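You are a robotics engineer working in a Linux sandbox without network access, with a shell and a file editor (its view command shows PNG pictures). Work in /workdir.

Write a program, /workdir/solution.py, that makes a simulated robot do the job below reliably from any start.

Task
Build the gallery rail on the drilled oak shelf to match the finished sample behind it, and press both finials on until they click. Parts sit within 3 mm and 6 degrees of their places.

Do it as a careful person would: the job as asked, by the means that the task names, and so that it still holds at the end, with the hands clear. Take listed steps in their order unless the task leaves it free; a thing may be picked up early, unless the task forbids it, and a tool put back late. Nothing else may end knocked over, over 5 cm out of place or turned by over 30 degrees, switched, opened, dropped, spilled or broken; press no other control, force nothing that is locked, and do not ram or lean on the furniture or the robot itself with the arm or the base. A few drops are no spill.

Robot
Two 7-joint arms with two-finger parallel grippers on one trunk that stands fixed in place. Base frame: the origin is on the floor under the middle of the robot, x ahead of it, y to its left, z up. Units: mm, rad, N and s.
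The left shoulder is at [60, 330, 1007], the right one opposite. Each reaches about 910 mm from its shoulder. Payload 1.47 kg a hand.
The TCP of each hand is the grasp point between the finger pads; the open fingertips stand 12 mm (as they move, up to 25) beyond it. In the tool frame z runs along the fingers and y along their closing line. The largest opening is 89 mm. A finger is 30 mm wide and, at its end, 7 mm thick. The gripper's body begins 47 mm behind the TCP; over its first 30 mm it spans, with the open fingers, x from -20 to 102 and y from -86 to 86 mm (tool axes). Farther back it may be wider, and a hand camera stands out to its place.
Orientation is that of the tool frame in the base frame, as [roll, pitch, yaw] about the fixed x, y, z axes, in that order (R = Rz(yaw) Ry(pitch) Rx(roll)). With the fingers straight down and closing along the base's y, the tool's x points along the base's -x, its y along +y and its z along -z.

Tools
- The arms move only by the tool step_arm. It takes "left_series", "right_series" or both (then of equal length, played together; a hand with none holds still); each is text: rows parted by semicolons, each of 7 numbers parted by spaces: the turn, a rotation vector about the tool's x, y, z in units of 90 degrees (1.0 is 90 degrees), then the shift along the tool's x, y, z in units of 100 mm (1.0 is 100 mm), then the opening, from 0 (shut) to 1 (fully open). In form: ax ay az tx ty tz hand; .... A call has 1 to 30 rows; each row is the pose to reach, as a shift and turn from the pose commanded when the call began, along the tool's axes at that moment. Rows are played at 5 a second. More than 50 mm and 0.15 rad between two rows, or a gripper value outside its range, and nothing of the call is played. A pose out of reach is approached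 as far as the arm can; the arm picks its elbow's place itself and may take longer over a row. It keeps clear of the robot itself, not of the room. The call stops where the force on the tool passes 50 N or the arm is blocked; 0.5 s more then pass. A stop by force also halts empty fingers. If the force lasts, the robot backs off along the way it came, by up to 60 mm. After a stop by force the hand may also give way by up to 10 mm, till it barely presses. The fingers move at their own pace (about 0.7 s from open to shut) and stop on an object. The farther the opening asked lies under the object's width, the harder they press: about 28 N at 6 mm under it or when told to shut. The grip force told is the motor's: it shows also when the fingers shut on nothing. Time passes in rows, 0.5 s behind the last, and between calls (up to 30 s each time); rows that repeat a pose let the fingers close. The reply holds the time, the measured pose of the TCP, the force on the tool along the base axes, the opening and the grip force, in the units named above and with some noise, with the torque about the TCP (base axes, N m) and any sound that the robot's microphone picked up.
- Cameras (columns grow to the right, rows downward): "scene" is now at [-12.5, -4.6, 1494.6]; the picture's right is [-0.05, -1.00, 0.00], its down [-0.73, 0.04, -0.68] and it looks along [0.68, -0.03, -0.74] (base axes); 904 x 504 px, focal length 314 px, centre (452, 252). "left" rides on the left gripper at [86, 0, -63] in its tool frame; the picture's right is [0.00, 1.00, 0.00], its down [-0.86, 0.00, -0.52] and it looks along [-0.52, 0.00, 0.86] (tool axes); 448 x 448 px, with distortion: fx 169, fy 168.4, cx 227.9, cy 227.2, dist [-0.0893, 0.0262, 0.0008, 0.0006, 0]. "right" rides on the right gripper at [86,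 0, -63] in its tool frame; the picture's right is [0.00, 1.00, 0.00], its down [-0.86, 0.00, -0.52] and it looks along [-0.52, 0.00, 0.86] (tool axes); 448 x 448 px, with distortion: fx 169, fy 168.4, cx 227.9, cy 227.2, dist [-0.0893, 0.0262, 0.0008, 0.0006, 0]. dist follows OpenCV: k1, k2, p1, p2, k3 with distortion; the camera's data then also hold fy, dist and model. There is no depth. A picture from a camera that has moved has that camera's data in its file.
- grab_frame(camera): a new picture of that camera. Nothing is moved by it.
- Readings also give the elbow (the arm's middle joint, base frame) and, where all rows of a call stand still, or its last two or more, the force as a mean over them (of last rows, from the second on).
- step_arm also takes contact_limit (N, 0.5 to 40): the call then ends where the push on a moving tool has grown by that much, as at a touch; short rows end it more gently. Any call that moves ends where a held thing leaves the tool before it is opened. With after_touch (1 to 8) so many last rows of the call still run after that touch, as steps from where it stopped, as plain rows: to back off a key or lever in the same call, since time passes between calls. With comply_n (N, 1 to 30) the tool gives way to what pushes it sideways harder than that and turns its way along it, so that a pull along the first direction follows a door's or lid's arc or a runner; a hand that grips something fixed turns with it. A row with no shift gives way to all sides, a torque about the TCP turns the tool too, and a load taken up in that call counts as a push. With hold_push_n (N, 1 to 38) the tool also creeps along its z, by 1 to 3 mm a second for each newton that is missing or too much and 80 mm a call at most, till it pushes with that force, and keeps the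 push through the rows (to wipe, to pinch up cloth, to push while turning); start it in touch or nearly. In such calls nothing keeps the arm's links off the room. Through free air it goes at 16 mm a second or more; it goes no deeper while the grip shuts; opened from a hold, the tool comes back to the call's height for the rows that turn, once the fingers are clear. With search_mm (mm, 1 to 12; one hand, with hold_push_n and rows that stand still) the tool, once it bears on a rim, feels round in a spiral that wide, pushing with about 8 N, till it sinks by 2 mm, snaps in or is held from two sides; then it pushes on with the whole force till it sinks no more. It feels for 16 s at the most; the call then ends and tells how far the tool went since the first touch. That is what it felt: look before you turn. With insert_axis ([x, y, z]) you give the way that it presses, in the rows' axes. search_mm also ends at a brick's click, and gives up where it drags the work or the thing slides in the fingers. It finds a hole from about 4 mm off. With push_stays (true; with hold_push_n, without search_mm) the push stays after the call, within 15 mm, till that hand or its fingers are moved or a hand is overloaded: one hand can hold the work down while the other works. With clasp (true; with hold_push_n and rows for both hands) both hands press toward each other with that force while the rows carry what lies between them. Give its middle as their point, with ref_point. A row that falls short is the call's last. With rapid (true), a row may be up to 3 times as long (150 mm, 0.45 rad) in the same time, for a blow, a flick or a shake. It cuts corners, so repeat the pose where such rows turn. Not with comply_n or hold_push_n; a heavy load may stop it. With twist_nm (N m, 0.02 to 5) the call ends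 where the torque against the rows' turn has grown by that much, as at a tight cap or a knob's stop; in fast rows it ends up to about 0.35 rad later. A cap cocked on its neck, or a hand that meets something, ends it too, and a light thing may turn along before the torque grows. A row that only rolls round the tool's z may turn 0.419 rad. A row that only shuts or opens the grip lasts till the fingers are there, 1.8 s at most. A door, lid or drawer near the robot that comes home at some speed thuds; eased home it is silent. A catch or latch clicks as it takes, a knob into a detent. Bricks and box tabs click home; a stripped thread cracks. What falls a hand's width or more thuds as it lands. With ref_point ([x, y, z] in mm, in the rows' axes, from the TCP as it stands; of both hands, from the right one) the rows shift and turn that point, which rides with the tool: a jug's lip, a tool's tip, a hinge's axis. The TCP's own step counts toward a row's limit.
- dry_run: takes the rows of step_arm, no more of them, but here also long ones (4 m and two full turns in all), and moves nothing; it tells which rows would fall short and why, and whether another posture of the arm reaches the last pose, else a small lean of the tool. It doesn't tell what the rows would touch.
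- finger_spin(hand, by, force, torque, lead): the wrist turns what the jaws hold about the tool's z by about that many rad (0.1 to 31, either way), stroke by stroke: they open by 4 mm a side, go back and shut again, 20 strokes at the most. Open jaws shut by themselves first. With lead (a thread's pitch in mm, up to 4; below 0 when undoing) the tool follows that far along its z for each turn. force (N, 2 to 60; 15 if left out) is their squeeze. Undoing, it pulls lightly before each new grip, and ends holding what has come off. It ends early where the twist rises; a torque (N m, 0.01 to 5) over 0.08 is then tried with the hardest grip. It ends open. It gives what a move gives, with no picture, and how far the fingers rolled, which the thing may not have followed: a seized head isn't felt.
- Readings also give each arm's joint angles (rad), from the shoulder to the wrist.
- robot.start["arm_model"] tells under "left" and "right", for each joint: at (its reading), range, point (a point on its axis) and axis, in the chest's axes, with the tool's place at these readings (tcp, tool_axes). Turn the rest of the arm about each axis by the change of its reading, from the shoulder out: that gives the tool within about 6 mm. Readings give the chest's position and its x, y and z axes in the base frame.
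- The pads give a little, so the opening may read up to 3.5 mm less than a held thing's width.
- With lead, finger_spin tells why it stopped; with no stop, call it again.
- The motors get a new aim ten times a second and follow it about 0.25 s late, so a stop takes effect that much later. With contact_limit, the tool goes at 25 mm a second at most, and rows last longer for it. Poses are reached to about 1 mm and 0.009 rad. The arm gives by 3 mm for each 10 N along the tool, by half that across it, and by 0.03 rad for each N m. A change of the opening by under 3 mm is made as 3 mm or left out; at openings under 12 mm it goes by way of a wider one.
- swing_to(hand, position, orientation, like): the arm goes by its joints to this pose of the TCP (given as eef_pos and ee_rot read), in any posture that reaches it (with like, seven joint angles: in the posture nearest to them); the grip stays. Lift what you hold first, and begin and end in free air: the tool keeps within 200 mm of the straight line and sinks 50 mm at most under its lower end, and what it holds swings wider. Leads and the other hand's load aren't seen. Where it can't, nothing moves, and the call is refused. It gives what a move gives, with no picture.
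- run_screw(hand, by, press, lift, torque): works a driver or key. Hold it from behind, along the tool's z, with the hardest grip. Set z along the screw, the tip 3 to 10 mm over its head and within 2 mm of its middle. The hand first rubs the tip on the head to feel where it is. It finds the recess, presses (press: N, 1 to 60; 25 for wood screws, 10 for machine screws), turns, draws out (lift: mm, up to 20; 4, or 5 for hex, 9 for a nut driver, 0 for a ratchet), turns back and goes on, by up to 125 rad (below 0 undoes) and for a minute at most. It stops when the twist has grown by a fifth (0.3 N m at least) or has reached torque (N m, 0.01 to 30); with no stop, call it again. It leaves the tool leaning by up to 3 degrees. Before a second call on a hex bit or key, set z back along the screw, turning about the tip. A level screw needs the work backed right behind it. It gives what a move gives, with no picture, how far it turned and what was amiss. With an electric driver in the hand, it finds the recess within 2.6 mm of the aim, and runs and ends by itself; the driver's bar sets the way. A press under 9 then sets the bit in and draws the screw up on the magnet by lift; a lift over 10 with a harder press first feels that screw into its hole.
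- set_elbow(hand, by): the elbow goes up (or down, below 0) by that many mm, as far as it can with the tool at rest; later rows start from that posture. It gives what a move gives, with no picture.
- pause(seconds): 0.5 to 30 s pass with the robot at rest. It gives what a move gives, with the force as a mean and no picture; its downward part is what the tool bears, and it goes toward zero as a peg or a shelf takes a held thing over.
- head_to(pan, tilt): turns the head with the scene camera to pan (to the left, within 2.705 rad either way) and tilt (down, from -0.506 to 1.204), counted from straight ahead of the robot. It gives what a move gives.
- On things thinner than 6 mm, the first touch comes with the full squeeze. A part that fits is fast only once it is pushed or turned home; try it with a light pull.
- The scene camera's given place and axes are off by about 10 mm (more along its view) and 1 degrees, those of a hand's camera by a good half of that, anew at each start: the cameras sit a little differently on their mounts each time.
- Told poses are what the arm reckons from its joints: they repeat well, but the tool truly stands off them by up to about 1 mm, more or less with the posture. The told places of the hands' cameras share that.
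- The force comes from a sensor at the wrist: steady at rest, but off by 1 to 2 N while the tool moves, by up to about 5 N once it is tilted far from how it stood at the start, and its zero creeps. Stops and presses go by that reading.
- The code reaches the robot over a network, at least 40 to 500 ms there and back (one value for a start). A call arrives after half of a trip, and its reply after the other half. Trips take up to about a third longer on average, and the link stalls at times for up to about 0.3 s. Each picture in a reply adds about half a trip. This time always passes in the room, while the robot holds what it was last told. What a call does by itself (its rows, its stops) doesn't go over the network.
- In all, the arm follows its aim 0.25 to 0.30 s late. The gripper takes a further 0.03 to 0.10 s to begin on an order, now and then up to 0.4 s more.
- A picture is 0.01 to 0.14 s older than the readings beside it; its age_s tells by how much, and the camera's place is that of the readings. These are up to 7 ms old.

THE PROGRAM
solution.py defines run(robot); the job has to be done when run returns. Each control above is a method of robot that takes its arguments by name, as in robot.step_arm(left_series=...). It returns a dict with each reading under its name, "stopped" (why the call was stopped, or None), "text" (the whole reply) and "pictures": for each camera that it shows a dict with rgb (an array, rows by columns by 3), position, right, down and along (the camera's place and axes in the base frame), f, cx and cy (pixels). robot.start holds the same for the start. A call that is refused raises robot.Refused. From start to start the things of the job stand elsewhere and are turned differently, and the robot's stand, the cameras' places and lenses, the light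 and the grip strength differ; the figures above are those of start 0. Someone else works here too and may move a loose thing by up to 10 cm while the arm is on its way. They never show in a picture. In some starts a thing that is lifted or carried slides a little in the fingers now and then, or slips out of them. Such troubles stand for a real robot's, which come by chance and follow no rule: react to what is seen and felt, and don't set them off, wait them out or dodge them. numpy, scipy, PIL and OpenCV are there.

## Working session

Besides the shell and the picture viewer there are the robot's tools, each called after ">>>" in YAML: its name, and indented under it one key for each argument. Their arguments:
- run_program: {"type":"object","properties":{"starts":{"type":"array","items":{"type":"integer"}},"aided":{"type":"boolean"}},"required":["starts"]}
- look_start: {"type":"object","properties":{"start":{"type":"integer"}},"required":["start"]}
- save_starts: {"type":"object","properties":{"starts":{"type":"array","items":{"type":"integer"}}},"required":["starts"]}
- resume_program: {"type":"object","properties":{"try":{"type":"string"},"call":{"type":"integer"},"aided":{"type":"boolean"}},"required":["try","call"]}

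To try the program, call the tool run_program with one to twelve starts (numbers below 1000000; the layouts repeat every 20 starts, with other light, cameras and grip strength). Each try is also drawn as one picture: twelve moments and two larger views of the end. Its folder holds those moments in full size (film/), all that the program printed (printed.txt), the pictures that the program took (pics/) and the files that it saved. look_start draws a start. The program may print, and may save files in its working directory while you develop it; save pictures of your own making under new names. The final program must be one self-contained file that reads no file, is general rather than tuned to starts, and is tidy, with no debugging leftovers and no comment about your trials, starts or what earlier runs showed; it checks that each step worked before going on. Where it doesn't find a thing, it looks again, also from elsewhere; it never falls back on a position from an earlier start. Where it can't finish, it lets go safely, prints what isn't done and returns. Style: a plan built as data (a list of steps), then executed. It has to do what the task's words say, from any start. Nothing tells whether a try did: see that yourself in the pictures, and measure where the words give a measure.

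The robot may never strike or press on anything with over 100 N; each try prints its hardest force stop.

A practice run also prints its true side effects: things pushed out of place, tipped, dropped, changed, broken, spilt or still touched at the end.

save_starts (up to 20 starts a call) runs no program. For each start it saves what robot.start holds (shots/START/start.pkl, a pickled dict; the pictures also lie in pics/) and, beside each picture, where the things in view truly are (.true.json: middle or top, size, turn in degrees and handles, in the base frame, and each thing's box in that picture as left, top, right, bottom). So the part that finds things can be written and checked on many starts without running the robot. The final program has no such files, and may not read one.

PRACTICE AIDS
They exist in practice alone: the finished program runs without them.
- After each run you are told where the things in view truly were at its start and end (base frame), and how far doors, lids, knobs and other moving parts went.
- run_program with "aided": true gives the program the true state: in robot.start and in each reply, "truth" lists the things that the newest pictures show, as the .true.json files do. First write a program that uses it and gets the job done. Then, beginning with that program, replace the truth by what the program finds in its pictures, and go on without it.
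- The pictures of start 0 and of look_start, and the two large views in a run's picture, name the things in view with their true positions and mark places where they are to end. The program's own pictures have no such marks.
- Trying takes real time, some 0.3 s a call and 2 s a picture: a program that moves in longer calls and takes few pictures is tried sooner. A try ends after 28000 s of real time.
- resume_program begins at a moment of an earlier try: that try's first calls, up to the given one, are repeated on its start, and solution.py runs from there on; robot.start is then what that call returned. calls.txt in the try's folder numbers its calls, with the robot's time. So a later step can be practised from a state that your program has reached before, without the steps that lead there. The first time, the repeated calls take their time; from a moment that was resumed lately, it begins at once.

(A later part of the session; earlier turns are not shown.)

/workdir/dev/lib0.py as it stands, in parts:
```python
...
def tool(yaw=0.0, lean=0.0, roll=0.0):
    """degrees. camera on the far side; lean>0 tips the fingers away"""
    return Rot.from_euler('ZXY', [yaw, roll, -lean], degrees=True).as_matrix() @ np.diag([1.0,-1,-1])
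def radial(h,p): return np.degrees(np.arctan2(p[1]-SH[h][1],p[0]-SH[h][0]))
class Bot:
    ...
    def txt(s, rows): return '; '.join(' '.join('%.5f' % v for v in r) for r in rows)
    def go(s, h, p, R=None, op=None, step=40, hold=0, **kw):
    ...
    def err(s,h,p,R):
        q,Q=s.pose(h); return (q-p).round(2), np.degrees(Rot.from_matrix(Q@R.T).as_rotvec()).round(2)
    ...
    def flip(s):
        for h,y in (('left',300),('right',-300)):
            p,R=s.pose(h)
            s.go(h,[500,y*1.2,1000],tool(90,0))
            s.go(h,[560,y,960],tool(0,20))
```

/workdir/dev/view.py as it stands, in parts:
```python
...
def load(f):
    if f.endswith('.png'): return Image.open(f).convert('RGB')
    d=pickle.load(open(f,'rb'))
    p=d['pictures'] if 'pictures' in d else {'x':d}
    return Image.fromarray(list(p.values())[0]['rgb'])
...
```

```bash
cd /workdir; R=runs/004_start0; head -36 $R/printed.txt | cut -c1-220; python3 dev/view.py $R/r0.pkl $R/r1.pkl $R/r2.pkl $R/r5.pkl $R/r6.pkl $R/r7.pkl $R/g0.pkl $R/g1.pkl -s 1 -c 4 --norot
```

```text
time: 13.7
left_eef_pos: [560.7, 300.8, 960.4]
left_ee_rot: [3.14, -0.349, 0.007]
left_ft_force: [-0.3, 0.4, 0.2]
left_wrist_torque: [-0.05, -0.04, -0.02]
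left_opening: 88.7
left_grasp_force: 0.1
left_joint angles: [-0.297, -0.108, 0.356, 2.297, 0.024, 0.597, 0.052]
left_elbow: [82.0, 318.1, 1304.0]
right_eef_pos: [560.7, -299.3, 959.4]
right_ee_rot: [3.141, -0.354, -0.002]
right_ft_force: [-0.3, -0.2, 0.0]
right_wrist_torque: [0.03, -0.03, 0.01]
right_opening: 88.7
right_grasp_force: 0.1
right_joint angles: [0.552, -0.113, -0.476, 2.3, -0.138, 0.593, 0.169]
right_elbow: [83.8, -343.8, 1302.9]
right joints allow a turn about the tool's z of: [2.967, -3.84]
chest position: [0.1, 0.0, 1006.9]
chest axes: [[1.0, 0.0, -0.0001], [0.0, 1.0, 0.0], [0.0001, 0.0, 1.0]]
head pan, tilt: [-0.051, 0.827] 8.121155738830566
left 0 [-0.6  0.8  1.3] [-0.08 -0.08 -0.05] | [-0.6  0.7  1.3] [-0.08 -0.08 -0.05] | [-0.6 -1.2 -0.2] [-0.08 -0.08 -0.05] None [0.042, 0.454, 0.36, 1.808, -0.709, 0.497, 0.892] 1.8 0.8
left 1 [ 0.8 -0.8  0.3] [ 0.35 -0.15  0.11] | [ 0.7  0.1 -0.7] [ 0.35 -0.15  0.05] | [-0.2  0.2  0.6] [-0.23 -0.12  0.02] None [-0.126, 0.585, 0.466, 1.868, -0.709, 0.271, 0.499] 0.8 0.6
left 2 [-0.1  0.4  0. ] [-0.32  0.11  0.  ] | [-0.2  0.1 -0.1] [-0.21  0.   -0.11] | [-0.3  0.  -0.1] [ 0.26 -0.   -0.11] None [-0.026, 0.707, 0.524, 1.473, -0.384, 1.066, 0.579] 1.1 0.6
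left 3 [0.8 0.1 0.1] [0.05 0.26 0.11] | [ 0.7  0.2 -0.1] [0.05 0.26 0.23] | [-0.2  0.5  0.2] [ 0.05 -0.32 -0.22] None [-0.311, 0.831, 0.824, 1.573, -0.506, 0.719, -0.459] 1.6 0.5
left 4 [-0.7 -0.7 -0.7] [0.09 0.39 0.32] | [-0.8 -1.  -0.4] [0.09 0.39 0.26] | [ 0.4 -0.1  0.5] [-0.49 -0.05 -0.34] None [0.328, 0.681, 0.148, 1.464, -0.524, 0.967, 1.6] 2.4 0.6
left 5 [ 0.8  0.8 -0.8] [ 0.13 -0.04  0.25] | [ 0.6  0.5 -0.4] [ 0.13 -0.04  0.25] | [ 0.6  0.5 -0.4] [ 0.13 -0.04  0.25] None [0.337, 0.67, -0.119, 1.611, -2.073, 0.01, 2.175] 1.6 0.6
left 6 [-0.9  0.8  0.1] [-0.02 -0.12 -0.15] | [-0.9  0.9  0.1] [-0.02 -0.12 -0.15] | [-0.1 -1.1  0.4] [-0.02 -0.12 -0.15] None [0.867, 0.951, -0.93, 1.351, -1.953, -0.7, 2.417] 1.3 0.7
left 7 [-15.4 -12.7  -0.4] [-0.02  0.29 -1.57] | [-15.3 -13.    0.1] [-0.04  0.18 -1.57] | [-14.6 -11.8  -0.9] [-0.05  0.12 -1.57] None [0.436, 1.346, -1.164, 0.48, -1.894, -0.998, 2.899] 1.2 0.6
left 8 [89.4 61.9 -0.6] [-16.52 -13.74  61.32] | [89.4 61.9 -0.6] [-16.56 -13.66  61.4 ] | [76.9 55.2 -0.7] [-15.03 -12.43  53.87] None [0.459, 1.36, -1.297, 0.531, -1.646, -1.192, 2.419] 0.9 0.7
left 9 [ 54.6 -17.   -1. ] [ 10.77 -12.83 -88.81] | [ 54.5 -17.3  -1. ] [ 10.76 -12.83 -88.87] | [ 53.3 -16.9  -1.4] [ 10.85 -12.82 -88.41] None [0.684, 1.426, -1.623, 0.78, -1.574, -1.276, 3.053] 1.3 0.7
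right 0 [-0.7  0.1 -1.1] [-0.18  0.09 -0.22] | [ 0.  -0.7 -1. ] [-0.18  0.09 -0.22] | [-0.3  0.6  0.1] [-0.18  0.09  0.3 ] None [0.665, 0.424, -0.36, 1.88, -0.101, 0.374, 0.45] 1.2 0.7
right 1 [ 0.2  0.1 -0.3] [ 0.14 -0.16  0.04] | [ 0.4 -0.1 -0.1] [ 0.23 -0.12 -0.13] | [ 0.5 -0.5 -0.2] [-0.32 -0.08 -0.08] None [0.305, 0.503, 0.007, 1.937, 0.061, 0.178, -0.096] 0.8 0.8
right 2 [-0.7  0.5  1.2] [0.21 0.29 0.11] | [-1.3  0.5  0.4] [0.09 0.4  0.23] | [0.2 0.3 0.5] [ 0.09 -0.11  0.23] None [0.415, 0.642, -0.108, 1.541, 0.08, 0.962, 0.279] 1.1 0.6
right 3 [ 0.8  0.2 -0.2] [ 0.11 -0.03 -0.17] | [ 0.4 -0.8 -0.4] [ 0.08 -0.07 -0.42] | [ 0.2  0.3 -0.6] [ 0.08 -0.08  0.09] None [0.099, 0.663, 0.244, 1.625, 0.161, 0.621, -0.895] 1.5 0.5
right 4 [ 0.1 -0.2  1.1] [ 0.06 -0.06  0.13] | [-0.1 -0.4  0.7] [ 0.02 -0.02  0.22] | [-0.2 -0.5 -0.3] [ 0.02 -0.01 -0.3 ] None [0.866, 0.77, -0.597, 1.541, 0.089, 0.831, 1.251] 2.3 0.5
```

View /workdir/dev/v.png

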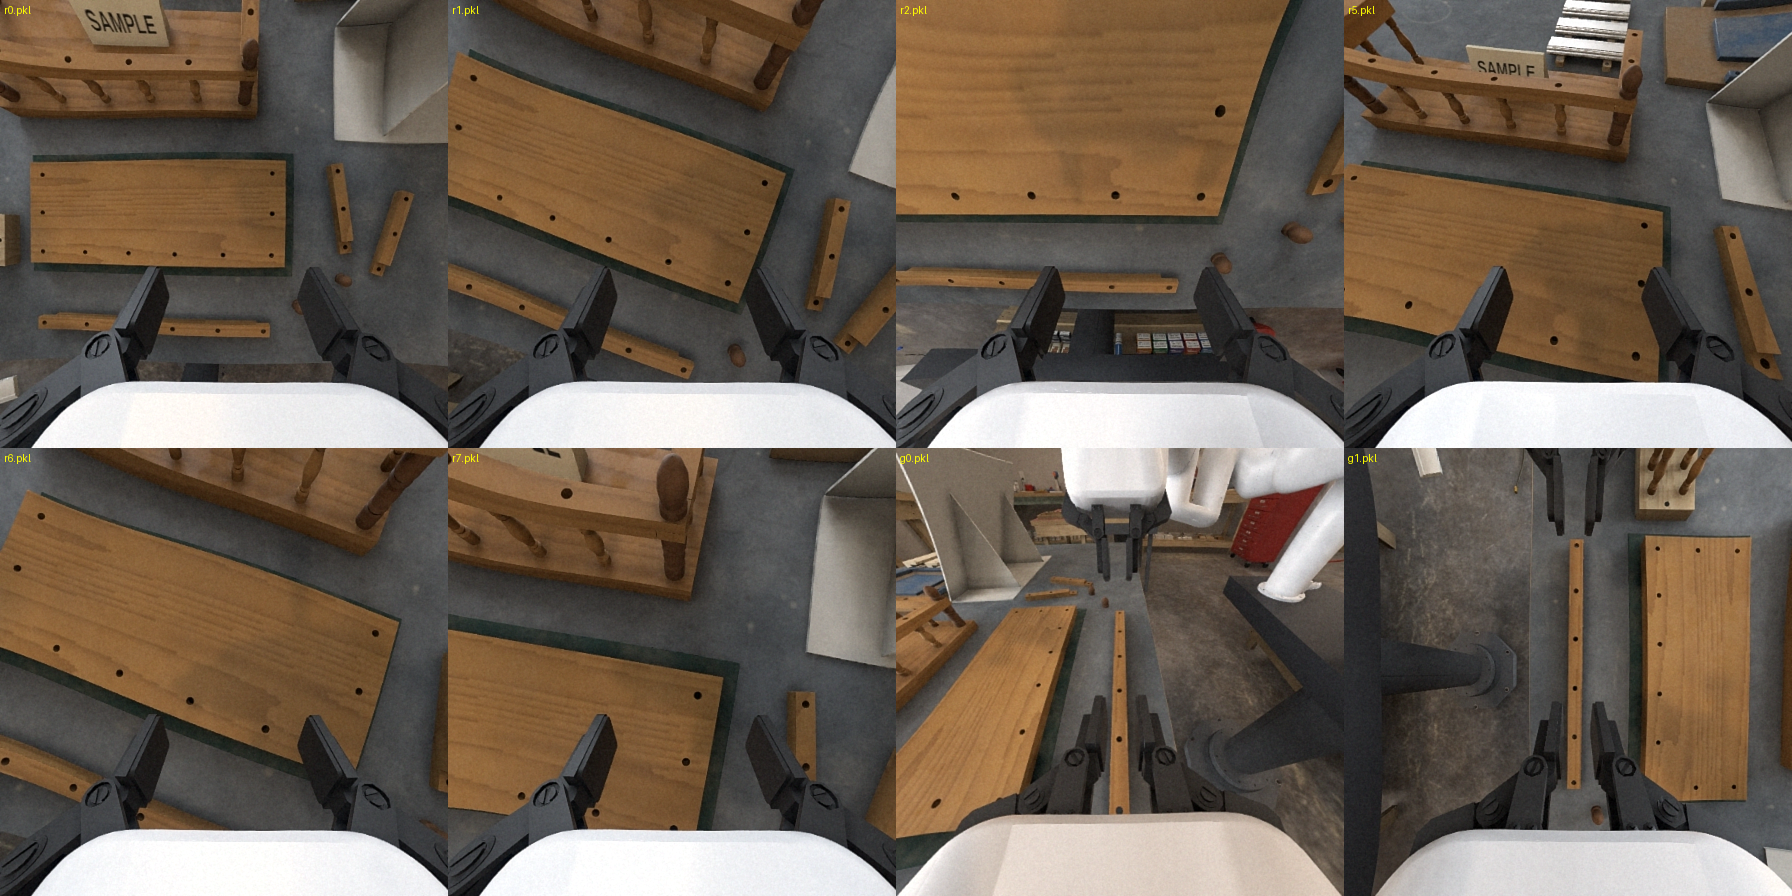

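```bash
cd /workdir; cat > dev/z.py <<'EOF'
import sys; sys.path.insert(0,'dev')
from view import load
from PIL import Image
# usage: z.py scale size cols file:x,y ...
s=int(sys.argv[1]); n=int(sys.argv[2]); cols=int(sys.argv[3]); ims=[]
for a in sys.argv[4:]:
    f,xy=a.split(':'); x,y=map(int,xy.split(','))
    ims.append(load(f).crop((x-n//2,y-n//2,x+n//2,y+n//2)).resize((n*s,n*s),Image.NEAREST if s>5 else Image.BICUBIC))
W=Image.new('RGB',(n*s*min(cols,len(ims)),n*s*((len(ims)+cols-1)//cols)))
for i,im in enumerate(ims): W.paste(im,((i%cols)*n*s,(i//cols)*n*s))
W.save('dev/v.png')
EOF
R=runs/004_start0; python3 dev/z.py 10 30 5 $R/r2.pkl:324,111 $R/r2.pkl:219,195 $R/r2.pkl:59,196 $R/r7.pkl:249,247 $R/r7.pkl:238,314 $R/r7.pkl:357,256 $R/r6.pkl:190,252 $R/r5.pkl:405,292 $R/r5.pkl:427,360 $R/r1.pkl:367,302; cat $R/pics/005_left.json 2>/dev/null; ls $R/pics | head -5
```

```text
000_left.json
000_left.png
000_right.json
000_right.png
000_scene.json
```

View /workdir/dev/v.png

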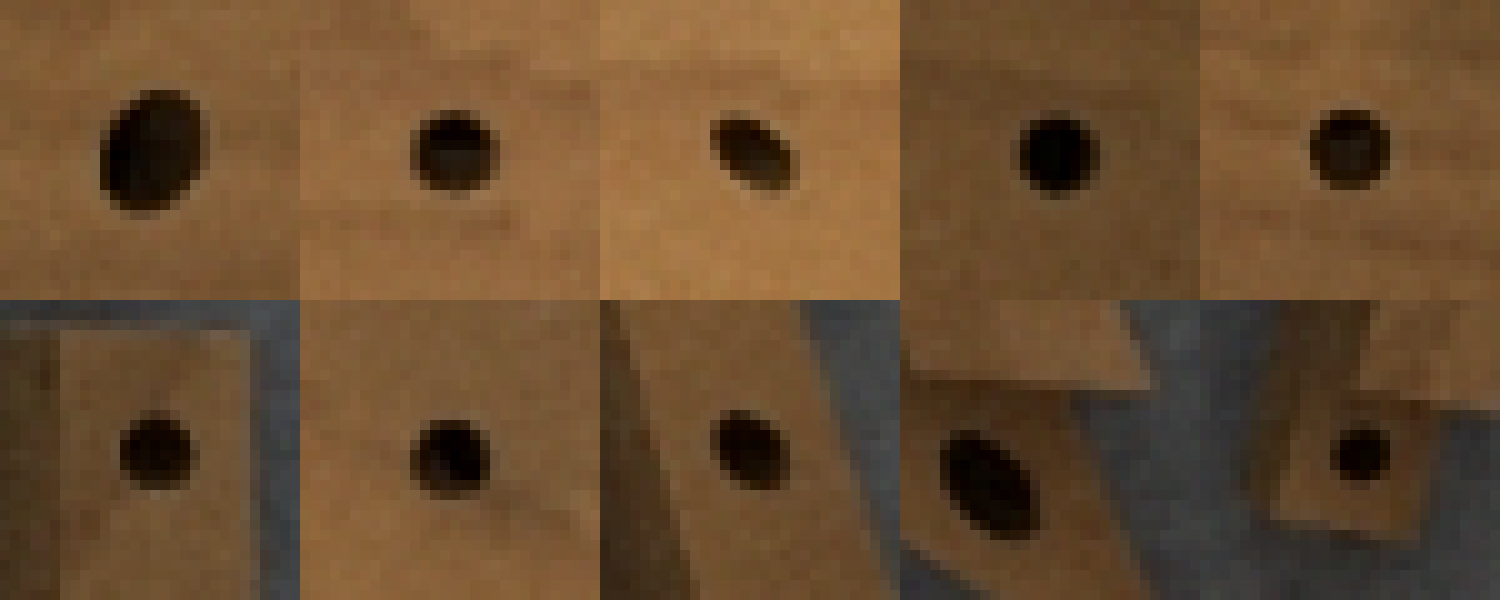

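```bash
cd /workdir; cat > dev/vis0.py <<'EOF'
import numpy as np, cv2, pickle
from scipy.spatial.transform import Rotation as Rot
from scipy import ndimage as ndi
from scipy.optimize import least_squares
def loadpic(f):
    d=pickle.load(open(f,'rb')); p=list(d['pictures'].values())[0]; return p,d.get('state')
def campose(p):
    R=np.array([p['right'],p['down'],p['along']]).T
    U,_,V=np.linalg.svd(R); return np.array(p['position'],float),U@V
def project(p,P,c=None,R=None):
    if c is None: c,R=campose(p)
    q=(np.asarray(P,float)-c)@R
    x,y=q[...,0]/q[...,2],q[...,1]/q[...,2]
    k1,k2,p1,p2,k3=p.get('dist',np.zeros(5))
    r=x*x+y*y; g=1+r*(k1+r*(k2+r*k3))
    return np.stack([p['f']*(x*g+2*p1*x*y+p2*(r+2*x*x))+p['cx'], p.get('fy',p['f'])*(y*g+p1*(r+2*y*y)+2*p2*x*y)+p['cy']],-1)
def rays(p,uv,R=None):
    if R is None: R=campose(p)[1]
    uv=np.asarray(uv,float)
    xd,yd=(uv[...,0]-p['cx'])/p['f'],(uv[...,1]-p['cy'])/p.get('fy',p['f'])
    k1,k2,p1,p2,k3=p.get('dist',np.zeros(5)); x,y=xd,yd
    for _ in range(20):
        r=x*x+y*y; g=1+r*(k1+r*(k2+r*k3))
        x,y=(xd-2*p1*x*y-p2*(r+2*x*x))/g,(yd-p1*(r+2*y*y)-2*p2*x*y)/g
    return np.stack([x,y,np.ones_like(x)],-1)@R.T
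def onplane(p,uv,z,c=None,R=None):
    if c is None: c,R=campose(p)
    d=rays(p,uv,R); return c+d*((z-c[2])/d[...,2])[...,None]
def holes(p,z):
    im=p['rgb'].astype(np.float32); r=im[...,0]
    bg=cv2.morphologyEx(cv2.GaussianBlur(r,(0,0),0.8),cv2.MORPH_CLOSE,cv2.getStructuringElement(cv2.MORPH_ELLIPSE,(19,19)))
    n,lab,st,ce=cv2.connectedComponentsWithStats((r<0.55*bg).astype(np.uint8))
    out=[]
    a=np.linspace(0,2*np.pi,32,endpoint=False); D=np.stack([np.cos(a),np.sin(a),0*a],1); rr=np.linspace(0,7,36)
    for i in range(1,n):
        if not 4<=st[i,4]<400 or rays(p,ce[i])[2]>-0.2: continue
        P=onplane(p,ce[i],z); ok=True
        for it in range(2):
            uv=project(p,P+D[:,None]*rr[None,:,None])
            if uv.min()<1 or uv.max()>446: ok=False;break
            S=cv2.remap(im,uv[...,0].astype(np.float32),uv[...,1].astype(np.float32),cv2.INTER_LINEAR)
            o=S[:,rr>5.4].mean(1)
            if np.mean(o[:,0]>1.4*o[:,2]+5)<0.95: ok=False;break
            inn=S[:,(rr>1)&(rr<2),0].mean(1)
            if np.any(inn>0.7*o[:,0]): ok=False;break
            t=(S[...,0]-inn[:,None])/(o[:,0]-inn)[:,None]
            k=np.argmax((t>0.5)&(rr>1.5),1); j=np.arange(32)
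            rad=rr[k-1]+0.2*(0.5-t[j,k-1])/(t[j,k]-t[j,k-1])
            A=np.c_[D[:,:2],np.ones(32)]; s=np.linalg.lstsq(A,rad,rcond=None)[0]
            P=P+[s[0],s[1],0]; res=np.std(A@s-rad)
        if ok and res<0.4: out.append((project(p,P),P,s[2],res))
    return out
EOF
cat > dev/ba0.py <<'EOF'
import sys; sys.path.insert(0,'dev')
from vis0 import *
np.set_printoptions(precision=2,suppress=True,linewidth=150)
nom=np.array([[683,-10+y,761] for y in (-180,-108,-36,36,108,180)]+[[x,-10+y,761] for x in (745,807) for y in (-180,180)],float)
for h,H in (('l','left'),('r','right')):
    obs=[];pics=[]
    for i in range(10):
        p,st=loadpic(f'runs/004_start0/{h}{i}.pkl'); pics.append(p)
        c,R=campose(p); T=Rot.from_euler('xyz',st[H+'_ee_rot']).as_matrix()
        print(h,i,T.T@(c-st[H+'_eef_pos']),np.degrees(Rot.from_matrix(T.T@R).as_euler('xyz')),p['age_s'])
        for uv,P,rad,res in holes(p,761):
            d=np.linalg.norm(nom-P,axis=1)
            if d.min()<18: obs.append((i,d.argmin(),uv,rad))
    def f(x):
        P=nom+x[6:36].reshape(-1,3); out=[]
        for i,j,uv,_ in obs:
            c,R=campose(pics[i]); out.append(project(pics[i],P[j],c+R@x[:3],R@Rot.from_rotvec(x[3:6]*0.01).as_matrix())-uv)
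        return np.r_[np.ravel(out),x[6:36]*1e-3]
    s=least_squares(f,np.zeros(36))
    print(h,len(obs),'mount',s.x[:6],'rms',np.sqrt(np.mean(s.fun[:2*len(obs)]**2)),'rad',np.median([o[3] for o in obs]))
    print((nom+s.x[6:].reshape(-1,3)-[745,-10,761]).T)
    r=s.fun[:2*len(obs)].reshape(-1,2)
    for i in range(10):
        m=[k for k,o in enumerate(obs) if o[0]==i]
        if m: print(i,len(m),r[m].mean(0),r[m].std(0))
EOF
python3 dev/ba0.py
```

```text
l 0 [ 87.21  -0.1  -62.97] [-31.18  -0.    89.92] 0.048
l 1 [ 86.93  -0.55 -63.27] [-31.22  -0.02  89.95] 0.028
l 2 [ 87.1   -0.27 -63.6 ] [-31.19  -0.01  89.96] 0.05
l 3 [ 86.87  -0.97 -63.5 ] [-31.18   0.06  89.92] 0.021
l 4 [ 87.39   0.55 -63.72] [-31.07  -0.02  89.96] 0.026
l 5 [ 87.01  -0.35 -62.92] [-31.18  -0.01  89.96] 0.051
l 6 [ 87.26  -0.42 -63.2 ] [-31.18  -0.01  89.96] 0.031
l 7 [ 87.66   0.33 -63.71] [-31.19  -0.03  89.95] 0.04
l 8 [ 86.83  -0.81 -63.2 ] [-31.19   0.02  89.87] 0.04
l 9 [ 87.46  -0.16 -63.31] [-31.22   0.01  89.95] 0.022
l 69 mount [ 2.11  3.5  -1.89  0.33  0.66  1.44] rms 0.11384713504137865 rad 3.2662469314585905
[[ -61.65  -61.06  -61.11  -61.09  -61.04  -61.1     1.03    0.89   60.76   60.92]
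 [-184.5  -107.72  -35.73   36.16  108.04  179.91 -180.4   179.91 -179.46  179.93]
 [  -2.59    1.18    1.3     1.35    1.3     1.02    0.7     0.96    1.39    0.92]]
0 10 [0.02 0.08] [0.08 0.07]
1 8 [ 0.1  -0.17] [0.08 0.06]
2 5 [-0.01 -0.08] [0.08 0.07]
3 6 [0.05 0.12] [0.06 0.08]
4 6 [-0.05  0.  ] [0.09 0.07]
5 7 [0.1 0. ] [0.1  0.03]
6 9 [ 0.01 -0.09] [0.06 0.08]
7 5 [-0.17 -0.05] [0.09 0.04]
8 7 [-0.1   0.07] [0.08 0.05]
9 6 [-0.01  0.16] [0.07 0.05]
r 0 [ 85.69  -0.47 -64.12] [-31.19  -0.02  89.97] 0.047
r 1 [ 85.56  -0.97 -64.03] [-31.14  -0.05  89.98] 0.037
r 2 [ 85.23  -0.56 -63.63] [-31.21   0.02  89.99] 0.042
r 3 [ 86.58  -0.64 -63.82] [-31.18  -0.11  89.93] 0.027
r 4 [ 85.36   0.03 -64.07] [-31.16  -0.01  89.93] 0.048
r 5 [ 86.14  -0.58 -64.13] [-31.2   -0.    89.95] 0.027
r 6 [ 85.95  -0.7  -64.05] [-31.17  -0.02  89.99] 0.053
r 7 [ 85.85  -0.8  -63.91] [-31.2   -0.03  89.93] 0.047
r 8 [ 86.94  -0.52 -63.61] [-31.2   -0.13  89.97] 0.046
r 9 [ 86.75   1.08 -63.52] [-31.07   0.01  89.91] 0.023
r 62 mount [-3.59 -0.58 -0.19  0.44 -0.29 -0.53] rms 0.24193871205849524 rad 3.3746650253167907
[[ -62.87  -62.87  -62.95  -63.02  -62.7   -62.75   -0.67   -0.82   59.37   58.99]
 [-179.49 -107.41  -35.31   36.72  107.87  180.17 -179.3   181.1  -179.32  180.34]
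 [   0.01    0.03   -0.07   -0.12    0.51    0.34    0.63   -0.59    0.27    0.03]]
0 10 [0.13 0.17] [0.1  0.08]
1 9 [-0.06 -0.18] [0.12 0.09]
2 5 [ 0.02 -0.08] [0.07 0.06]
3 6 [-0.27 -0.07] [0.05 0.1 ]
4 5 [0.53 0.26] [0.06 0.14]
5 5 [-0.    0.14] [0.32 0.26]
6 8 [-0.01 -0.12] [0.11 0.12]
7 4 [-0.07 -0.07] [0.09 0.1 ]
8 5 [0.23 0.1 ] [0.04 0.2 ]
9 5 [-0.51  0.09] [0.23 0.15]
```

```bash
cd /workdir
cat dev/lib0.py > solution.py; cat >> solution.py <<'EOF'

def run(robot):
    np.set_printoptions(precision=2,suppress=True,linewidth=150)
    b = Bot(robot)
    b.flip()
    h='left'
    for p,lean in (([690,150,860],20),([780,0,860],35)):
        R=tool(radial(h,p),lean)
        b.go(h,p,R); 
        cmd=np.array(p,float)
        def step(d,n=1):
            nonlocal cmd
            row=[0,0,0]+list(R.T@np.array(d,float)/100)+[1]
            b.last=robot.step_arm(left_series=b.txt([row]*n)); cmd=cmd+d
            print(d,n,'cmd',cmd-p,'meas',*b.err(h,p,R),b.last['time'],b.last['left_joint angles'])
        for i in range(3): step([0,0,0])
        for i in range(3): step([0,0,0],10)
        for i in range(7): step([0,0.3,0])
        for i in range(7): step([0,-0.3,0])
        for i in range(5): step([0.3,0,0])
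        for i in range(5): step([-0.3,0,0])
        for i in range(5): step([0,0,-2])
        for i in range(3): step([0,0,0],10)
EOF
```

```text
(no output)
```

>>> run_program:
  starts: [0]

```text
start 0: the program ran to its end; ended at 103 s after 82 calls; force stops 0; side effects: none; picture: runs/005_start0/film.png
truly, at the start (base frame, mm): drilled oak shelf middle [745.0, -10.0, 751.0], turned -90.0 degrees; turned spindle middle [676.0, 371.0, 781.0], turned -90.0 degrees; turned spindle middle [676.0, 335.0, 781.0], turned -90.0 degrees; turned spindle middle [676.0, 299.0, 781.0], turned -90.0 degrees; turned spindle middle [676.0, 263.0, 781.0], turned -90.0 degrees; turned spindle middle [724.0, 371.0, 781.0], turned -90.0 degrees; turned spindle middle [724.0, 335.0, 781.0], turned -90.0 degrees; turned spindle middle [724.0, 299.0, 781.0], turned -90.0 degrees; turned spindle middle [724.0, 263.0, 781.0], turned -90.0 degrees; dark corner post middle [676.0, 407.0, 788.0], turned -90.0 degrees; short top rail middle [755.0, -305.0, 747.0], turned -81.0 degrees; dark corner post middle [724.0, 407.0, 788.0], turned -90.0 degrees; short top rail middle [716.0, -395.0, 747.0], turned -108.0 degrees; long top rail middle [561.0, -3.0, 747.0], turned -90.0 degrees; dark finial middle [597.0, -241.0, 752.0], turned -67.0 degrees; dark finial middle [640.0, -312.0, 752.0], turned -112.0 degrees
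truly, at the end (base frame, mm): drilled oak shelf middle [745.0, -10.0, 751.0], turned -90.0 degrees; turned spindle middle [676.0, 371.0, 781.0], turned -90.0 degrees; turned spindle middle [676.0, 335.0, 781.0], turned -90.0 degrees; turned spindle middle [676.0, 299.0, 781.0], turned -90.0 degrees; turned spindle middle [676.0, 263.0, 781.0], turned -90.0 degrees; turned spindle middle [724.0, 371.0, 781.0], turned -90.0 degrees; turned spindle middle [724.0, 335.0, 781.0], turned -90.0 degrees; turned spindle middle [724.0, 299.0, 781.0], turned -90.0 degrees; turned spindle middle [724.0, 263.0, 781.0], turned -90.0 degrees; dark corner post middle [676.0, 407.0, 788.0], turned -90.0 degrees; short top rail middle [755.0, -305.0, 747.0], turned -81.0 degrees; dark corner post middle [724.0, 407.0, 788.0], turned -90.0 degrees; short top rail middle [716.0, -395.0, 747.0], turned -108.0 degrees; long top rail middle [561.0, -3.0, 747.0], turned -90.0 degrees; dark finial middle [597.0, -241.0, 752.0], turned -67.0 degrees; dark finial middle [640.0, -312.0, 752.0], turned -112.0 degrees
3] [0.05 0.28 0.05] 81.9 [0.204, 0.93, 0.321, 1.25, -0.497, 0.412, 0.291]
[0, -0.3, 0] 1 cmd [ 0. -0.  0.] meas [-0.8 -0.1  0.4] [0.05 0.28 0.05] 82.7 [0.204, 0.93, 0.321, 1.25, -0.497, 0.412, 0.291]
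[0.3, 0, 0] 1 cmd [ 0.3 -0.   0. ] meas [-0.8 -0.1  0.4] [0.05 0.28 0.05] 83.5 [0.204, 0.93, 0.321, 1.25, -0.497, 0.412, 0.291]
[0.3, 0, 0] 1 cmd [ 0.6 -0.   0. ] meas [0.3 0.  0.3] [0.05 0.28 0.05] 84.4 [0.204, 0.935, 0.321, 1.243, -0.496, 0.415, 0.29]
[0.3, 0, 0] 1 cmd [ 0.9 -0.   0. ] meas [0.3 0.  0.4] [0.05 0.28 0.05] 85.2 [0.204, 0.934, 0.321, 1.244, -0.496, 0.415, 0.29]
[0.3, 0, 0] 1 cmd [ 1.2 -0.   0. ] meas [0.3 0.  0.4] [0.05 0.28 0.05] 86.0 [0.204, 0.934, 0.321, 1.244, -0.496, 0.415, 0.29]
[0.3, 0, 0] 1 cmd [ 1.5 -0.   0. ] meas [1.1 0.1 0.4] [0.05 0.28 0.05] 86.9 [0.204, 0.939, 0.323, 1.236, -0.496, 0.419, 0.286]
[-0.3, 0, 0] 1 cmd [ 1.2 -0.   0. ] meas [ 0.3 -0.2  0.4] [0.02 0.23 0.05] 87.7 [0.204, 0.934, 0.321, 1.244, -0.496, 0.414, 0.29]
[-0.3, 0, 0] 1 cmd [ 0.9 -0.   0. ] meas [ 0.4 -0.2  0.3] [0.05 0.28 0.05] 88.5 [0.204, 0.934, 0.321, 1.244, -0.496, 0.415, 0.29]
[-0.3, 0, 0] 1 cmd [ 0.6 -0.   0. ] meas [ 0.4 -0.2  0.3] [0.05 0.28 0.05] 89.3 [0.204, 0.934, 0.321, 1.244, -0.496, 0.415, 0.29]
[-0.3, 0, 0] 1 cmd [ 0.3 -0.   0. ] meas [ 0.4 -0.2  0.3] [0.05 0.28 0.05] 90.1 [0.204, 0.934, 0.321, 1.244, -0.496, 0.415, 0.29]
[-0.3, 0, 0] 1 cmd [ 0. -0.  0.] meas [-0.6 -0.1  0.3] [0.02 0.23 0.05] 91.0 [0.204, 0.93, 0.319, 1.251, -0.497, 0.412, 0.291]
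[0, 0, -2] 1 cmd [ 0. -0. -2.] meas [-0.7  0.  -1.9] [0.05 0.28 0.05] 91.8 [0.204, 0.934, 0.319, 1.251, -0.497, 0.408, 0.293]
[0, 0, -2] 1 cmd [ 0. -0. -4.] meas [-0.8 -0.  -3.9] [0.05 0.28 0.05] 92.6 [0.206, 0.937, 0.316, 1.251, -0.499, 0.405, 0.293]
[0, 0, -2] 1 cmd [ 0. -0. -6.] meas [-0.7 -0.  -6.1] [0.05 0.28 0.05] 93.4 [0.208, 0.941, 0.314, 1.251, -0.499, 0.401, 0.295]
[0, 0, -2] 1 cmd [ 0. -0. -8.] meas [-0.8  0.1 -7.1] [0.02 0.23 0.05] 94.2 [0.208, 0.942, 0.314, 1.251, -0.501, 0.4, 0.295]
[0, 0, -2] 1 cmd [  0.  -0. -10.] meas [-0.8 -0.  -9.4] [0.05 0.28 0.05] 95.0 [0.208, 0.946, 0.312, 1.251, -0.501, 0.396, 0.297]
[0, 0, 0] 10 cmd [  0.  -0. -10.] meas [-0.8 -0.1 -9.2] [0.05 0.28 0.05] 97.7 [0.208, 0.944, 0.312, 1.251, -0.501, 0.396, 0.297]
[0, 0, 0] 10 cmd [  0.  -0. -10.] meas [-0.8 -0.  -9.2] [0.05 0.28 0.05] 100.3 [0.208, 0.944, 0.312, 1.251, -0.501, 0.396, 0.297]
[0, 0, 0] 10 cmd [  0.  -0. -10.] meas [-0.8 -0.  -9.2] [0.05 0.28 0.05] 102.9 [0.208, 0.944, 0.312, 1.251, -0.501, 0.396, 0.297]
```

```bash
cd /workdir; head -52 runs/005_start0/printed.txt | cut -c1-150
```

```text
[0, 0, 0] 1 cmd [0. 0. 0.] meas [-0.2 -0.2  0.3] [ 0.11 -0.33 -0.08] 17.9 [-0.079, 0.56, 0.401, 1.766, -0.393, 0.525, 0.258]
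[0, 0, 0] 1 cmd [0. 0. 0.] meas [-0.2 -0.3  0.5] [ 0.11 -0.33 -0.08] 18.8 [-0.08, 0.559, 0.401, 1.766, -0.393, 0.525, 0.258]
[0, 0, 0] 1 cmd [0. 0. 0.] meas [-0.2 -0.3  0.5] [ 0.11 -0.33 -0.08] 19.6 [-0.08, 0.559, 0.401, 1.766, -0.393, 0.525, 0.257]
[0, 0, 0] 10 cmd [0. 0. 0.] meas [-0.2 -0.3  0.5] [ 0.11 -0.33 -0.08] 22.2 [-0.08, 0.559, 0.401, 1.766, -0.393, 0.525, 0.257]
[0, 0, 0] 10 cmd [0. 0. 0.] meas [-0.2 -0.3  0.5] [ 0.11 -0.33 -0.08] 24.8 [-0.08, 0.559, 0.401, 1.766, -0.393, 0.525, 0.257]
[0, 0, 0] 10 cmd [0. 0. 0.] meas [-0.2 -0.3  0.5] [ 0.11 -0.33 -0.08] 27.4 [-0.08, 0.559, 0.401, 1.766, -0.393, 0.525, 0.257]
[0, 0.3, 0] 1 cmd [0.  0.3 0. ] meas [-0.2 -0.3  0.5] [ 0.11 -0.33 -0.08] 28.2 [-0.08, 0.559, 0.401, 1.766, -0.393, 0.525, 0.258]
[0, 0.3, 0] 1 cmd [0.  0.6 0. ] meas [-0.2 -0.3  0.5] [ 0.11 -0.33 -0.08] 29.0 [-0.08, 0.559, 0.401, 1.766, -0.393, 0.525, 0.257]
[0, 0.3, 0] 1 cmd [0.  0.9 0. ] meas [-0.2  0.7  0.5] [ 0.11 -0.33 -0.08] 29.9 [-0.082, 0.559, 0.401, 1.768, -0.393, 0.525, 0.255]
[0, 0.3, 0] 1 cmd [0.  1.2 0. ] meas [-0.2  0.7  0.5] [ 0.11 -0.33 -0.08] 30.7 [-0.082, 0.559, 0.401, 1.766, -0.393, 0.525, 0.255]
[0, 0.3, 0] 1 cmd [0.  1.5 0. ] meas [-0.2  0.7  0.5] [ 0.11 -0.33 -0.08] 31.5 [-0.082, 0.559, 0.401, 1.766, -0.393, 0.525, 0.255]
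[0, 0.3, 0] 1 cmd [0.  1.8 0. ] meas [0.  1.7 0.5] [ 0.11 -0.33 -0.08] 32.3 [-0.084, 0.559, 0.403, 1.768, -0.391, 0.524, 0.253]
[0, 0.3, 0] 1 cmd [0.  2.1 0. ] meas [0.  1.7 0.5] [ 0.11 -0.33 -0.08] 33.1 [-0.084, 0.559, 0.403, 1.768, -0.391, 0.524, 0.253]
[0, -0.3, 0] 1 cmd [0.  1.8 0. ] meas [0.  1.7 0.5] [ 0.11 -0.33 -0.08] 34.0 [-0.084, 0.559, 0.403, 1.768, -0.391, 0.524, 0.253]
[0, -0.3, 0] 1 cmd [0.  1.5 0. ] meas [0.  1.7 0.5] [ 0.11 -0.33 -0.08] 34.8 [-0.084, 0.559, 0.403, 1.768, -0.391, 0.524, 0.253]
[0, -0.3, 0] 1 cmd [0.  1.2 0. ] meas [-0.1  0.8  0.5] [ 0.11 -0.33 -0.08] 35.6 [-0.082, 0.559, 0.401, 1.766, -0.393, 0.525, 0.255]
[0, -0.3, 0] 1 cmd [0.  0.9 0. ] meas [-0.2  0.8  0.5] [ 0.11 -0.33 -0.08] 36.5 [-0.082, 0.559, 0.401, 1.766, -0.393, 0.525, 0.255]
[0, -0.3, 0] 1 cmd [0.  0.6 0. ] meas [-0.2  0.9  0.5] [ 0.11 -0.33 -0.08] 37.3 [-0.082, 0.559, 0.401, 1.766, -0.393, 0.525, 0.255]
[0, -0.3, 0] 1 cmd [0.  0.3 0. ] meas [-0.3 -0.5  0.5] [ 0.11 -0.33 -0.08] 38.1 [-0.079, 0.559, 0.401, 1.766, -0.393, 0.525, 0.258]
[0, -0.3, 0] 1 cmd [0. 0. 0.] meas [-0.3 -0.5  0.4] [ 0.11 -0.33 -0.08] 38.9 [-0.079, 0.559, 0.401, 1.766, -0.393, 0.525, 0.257]
[0.3, 0, 0] 1 cmd [0.3 0.  0. ] meas [-0.3 -0.5  0.4] [ 0.11 -0.33 -0.08] 39.7 [-0.079, 0.559, 0.401, 1.766, -0.393, 0.525, 0.257]
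[0.3, 0, 0] 1 cmd [0.6 0.  0. ] meas [-0.3 -0.5  0.4] [ 0.11 -0.33 -0.08] 40.5 [-0.079, 0.559, 0.401, 1.766, -0.393, 0.525, 0.257]
[0.3, 0, 0] 1 cmd [0.9 0.  0. ] meas [ 0.8 -0.4  0.2] [ 0.11 -0.33 -0.08] 41.4 [-0.079, 0.562, 0.401, 1.761, -0.393, 0.527, 0.257]
[0.3, 0, 0] 1 cmd [1.2 0.  0. ] meas [ 0.8 -0.4  0.3] [ 0.11 -0.33 -0.08] 42.3 [-0.079, 0.562, 0.401, 1.761, -0.393, 0.527, 0.257]
[0.3, 0, 0] 1 cmd [1.5 0.  0. ] meas [ 0.8 -0.4  0.3] [ 0.11 -0.33 -0.08] 43.1 [-0.079, 0.562, 0.401, 1.761, -0.393, 0.527, 0.257]
[-0.3, 0, 0] 1 cmd [1.2 0.  0. ] meas [ 0.8 -0.4  0.3] [ 0.11 -0.33 -0.08] 43.9 [-0.079, 0.562, 0.401, 1.761, -0.393, 0.527, 0.257]
[-0.3, 0, 0] 1 cmd [0.9 0.  0. ] meas [ 0.8 -0.4  0.3] [ 0.11 -0.33 -0.08] 44.8 [-0.079, 0.562, 0.401, 1.761, -0.393, 0.527, 0.257]
[-0.3, 0, 0] 1 cmd [0.6 0.  0. ] meas [ 0.8 -0.4  0.3] [ 0.11 -0.33 -0.08] 45.6 [-0.079, 0.562, 0.401, 1.761, -0.393, 0.527, 0.257]
[-0.3, 0, 0] 1 cmd [0.3 0.  0. ] meas [-0.2 -0.5  0.7] [ 0.11 -0.33 -0.08] 46.4 [-0.079, 0.559, 0.401, 1.766, -0.393, 0.525, 0.257]
[-0.3, 0, 0] 1 cmd [0. 0. 0.] meas [-0.2 -0.5  0.5] [ 0.11 -0.33 -0.08] 47.2 [-0.079, 0.559, 0.401, 1.766, -0.393, 0.525, 0.257]
[0, 0, -2] 1 cmd [ 0.  0. -2.] meas [ 0.  -0.2 -1.8] [ 0.11 -0.33 -0.08] 48.0 [-0.077, 0.562, 0.398, 1.766, -0.394, 0.522, 0.258]
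[0, 0, -2] 1 cmd [ 0.  0. -4.] meas [-0.3 -0.1 -3.8] [ 0.11 -0.33 -0.08] 48.8 [-0.075, 0.565, 0.396, 1.768, -0.398, 0.517, 0.26]
[0, 0, -2] 1 cmd [ 0.  0. -6.] meas [-0.1 -0.4 -5.9] [ 0.11 -0.33 -0.08] 49.6 [-0.073, 0.569, 0.394, 1.768, -0.4, 0.513, 0.262]
[0, 0, -2] 1 cmd [ 0.  0. -8.] meas [ 0.  -0.1 -8. ] [ 0.11 -0.33 -0.08] 50.5 [-0.072, 0.572, 0.391, 1.768, -0.401, 0.508, 0.264]
[0, 0, -2] 1 cmd [  0.   0. -10.] meas [ 0.1 -0.3 -9.8] [ 0.11 -0.33 -0.08] 51.3 [-0.07, 0.578, 0.389, 1.768, -0.403, 0.504, 0.265]
[0, 0, 0] 10 cmd [  0.   0. -10.] meas [ 0.1 -0.3 -9.7] [ 0.11 -0.33 -0.08] 53.9 [-0.07, 0.576, 0.389, 1.768, -0.403, 0.504, 0.265]
[0, 0, 0] 10 cmd [  0.   0. -10.] meas [ 0.1 -0.3 -9.7] [ 0.11 -0.33 -0.08] 56.5 [-0.07, 0.576, 0.389, 1.768, -0.403, 0.504, 0.265]
[0, 0, 0] 10 cmd [  0.   0. -10.] meas [ 0.1 -0.3 -9.7] [ 0.11 -0.33 -0.08] 59.1 [-0.07, 0.576, 0.389, 1.768, -0.403, 0.504, 0.265]
[0, 0, 0] 1 cmd [0. 0. 0.] meas [-0.8 -0.1  0.4] [0.05 0.28 0.05] 61.7 [0.204, 0.93, 0.321, 1.251, -0.497, 0.412, 0.291]
[0, 0, 0] 1 cmd [0. 0. 0.] meas [-0.8 -0.1  0.4] [0.05 0.28 0.05] 62.6 [0.204, 0.93, 0.321, 1.25, -0.497, 0.412, 0.291]
[0, 0, 0] 1 cmd [0. 0. 0.] meas [-0.8 -0.1  0.4] [0.05 0.28 0.05] 63.4 [0.204, 0.93, 0.321, 1.25, -0.497, 0.412, 0.291]
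[0, 0, 0] 10 cmd [0. 0. 0.] meas [-0.8 -0.1  0.5] [0.05 0.28 0.05] 66.0 [0.204, 0.93, 0.321, 1.25, -0.497, 0.412, 0.291]
[0, 0, 0] 10 cmd [0. 0. 0.] meas [-0.8 -0.1  0.5] [0.05 0.28 0.05] 68.6 [0.204, 0.93, 0.321, 1.25, -0.497, 0.412, 0.291]
[0, 0, 0] 10 cmd [0. 0. 0.] meas [-0.8 -0.1  0.4] [0.05 0.28 0.05] 71.2 [0.204, 0.93, 0.321, 1.25, -0.497, 0.412, 0.291]
[0, 0.3, 0] 1 cmd [0.  0.3 0. ] meas [-0.8 -0.1  0.5] [0.05 0.28 0.05] 72.1 [0.204, 0.93, 0.321, 1.25, -0.497, 0.412, 0.291]
[0, 0.3, 0] 1 cmd [0.  0.6 0. ] meas [-0.8 -0.1  0.5] [0.05 0.28 0.05] 72.9 [0.204, 0.93, 0.321, 1.25, -0.497, 0.412, 0.291]
[0, 0.3, 0] 1 cmd [0.  0.9 0. ] meas [-0.8  1.2  0.4] [0.02 0.23 0.05] 73.7 [0.201, 0.929, 0.321, 1.253, -0.497, 0.41, 0.29]
[0, 0.3, 0] 1 cmd [0.  1.2 0. ] meas [-0.8  1.2  0.4] [0.05 0.28 0.05] 74.5 [0.201, 0.929, 0.321, 1.253, -0.497, 0.41, 0.29]
[0, 0.3, 0] 1 cmd [0.  1.5 0. ] meas [-0.8  1.2  0.4] [0.05 0.28 0.05] 75.3 [0.201, 0.929, 0.321, 1.253, -0.497, 0.41, 0.29]
[0, 0.3, 0] 1 cmd [0.  1.8 0. ] meas [-0.6  1.9  0.4] [0.02 0.23 0.05] 76.2 [0.199, 0.929, 0.323, 1.257, -0.497, 0.41, 0.29]
[0, 0.3, 0] 1 cmd [0.  2.1 0. ] meas [-0.6  1.9  0.4] [0.05 0.28 0.05] 77.0 [0.199, 0.929, 0.323, 1.257, -0.497, 0.41, 0.29]
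[0, -0.3, 0] 1 cmd [0.  1.8 0. ] meas [-0.6  1.9  0.4] [0.05 0.28 0.05] 77.8 [0.199, 0.929, 0.323, 1.257, -0.497, 0.41, 0.29]
```

```bash
cd /workdir
cat > dev/rect.py <<'EOF'
import sys; sys.path.insert(0,'dev')
from vis0 import *
from PIL import Image, ImageDraw
M={'l':[2.11,3.5,-1.89,0.33,0.66,1.44],'r':[-3.59,-0.58,-0.19,0.44,-0.29,-0.53]}
def cal(f):
    p,_=loadpic(f); x=np.array(M[f.split('/')[-1][0]]); c,R=campose(p)
    return p,c+R@x[:3],R@Rot.from_rotvec(x[3:]*0.01).as_matrix()
def side(f,P,w=16,z0=738,z1=834,s=9):
    p,c,R=cal(f); d=np.array(P,float)-c[:2]; d/=np.linalg.norm(d); e=np.array([d[1],-d[0],0])
    u,z=np.meshgrid(np.arange(-w*s,w*s)/s,z1-np.arange((z1-z0)*s)/s)
    Q=np.array([P[0],P[1],0])+u[...,None]*e+z[...,None]*[0,0,1]
    uv=project(p,Q,c,R).astype(np.float32)
    im=cv2.remap(p['rgb'],uv[...,0],uv[...,1],cv2.INTER_CUBIC)
    im=Image.fromarray(np.clip(im*1.6,0,255).astype(np.uint8)); D=ImageDraw.Draw(im)
    for k in range(z0,z1,2):
        D.line([(0,(z1-k)*s),(14 if k%10==0 else 6,(z1-k)*s)],fill='yellow')
        if k%10==0: D.text((16,(z1-k)*s-5),str(k),fill='yellow')
    for k in range(-w,w): D.line([((k+w)*s,0),((k+w)*s,14 if k%5==0 else 6)],fill='yellow')
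    print(f,c.round(1))
    return im
if __name__=='__main__':
    R='runs/003_start0/'
    ims=[side(R+'l1.pkl',(676,371)),side(R+'l1.pkl',(676,407)),side(R+'l1.pkl',(676,335)),side(R+'r4.pkl',(640,-312)),side(R+'r2.pkl',(597,-241))]
    W=Image.new('RGB',(sum(i.width for i in ims),ims[0].height))
    for i,im in enumerate(ims): W.paste(im,(i*im.width,0))
    W.save('dev/v.png')
EOF
python3 dev/rect.py
```

```text
runs/003_start0/l1.pkl [523.7 381.2 837.1]
runs/003_start0/l1.pkl [523.7 381.2 837.1]
runs/003_start0/l1.pkl [523.7 381.2 837.1]
runs/003_start0/r4.pkl [ 572.1 -351.7  803.7]
runs/003_start0/r2.pkl [ 492.4 -284.3  805. ]
```

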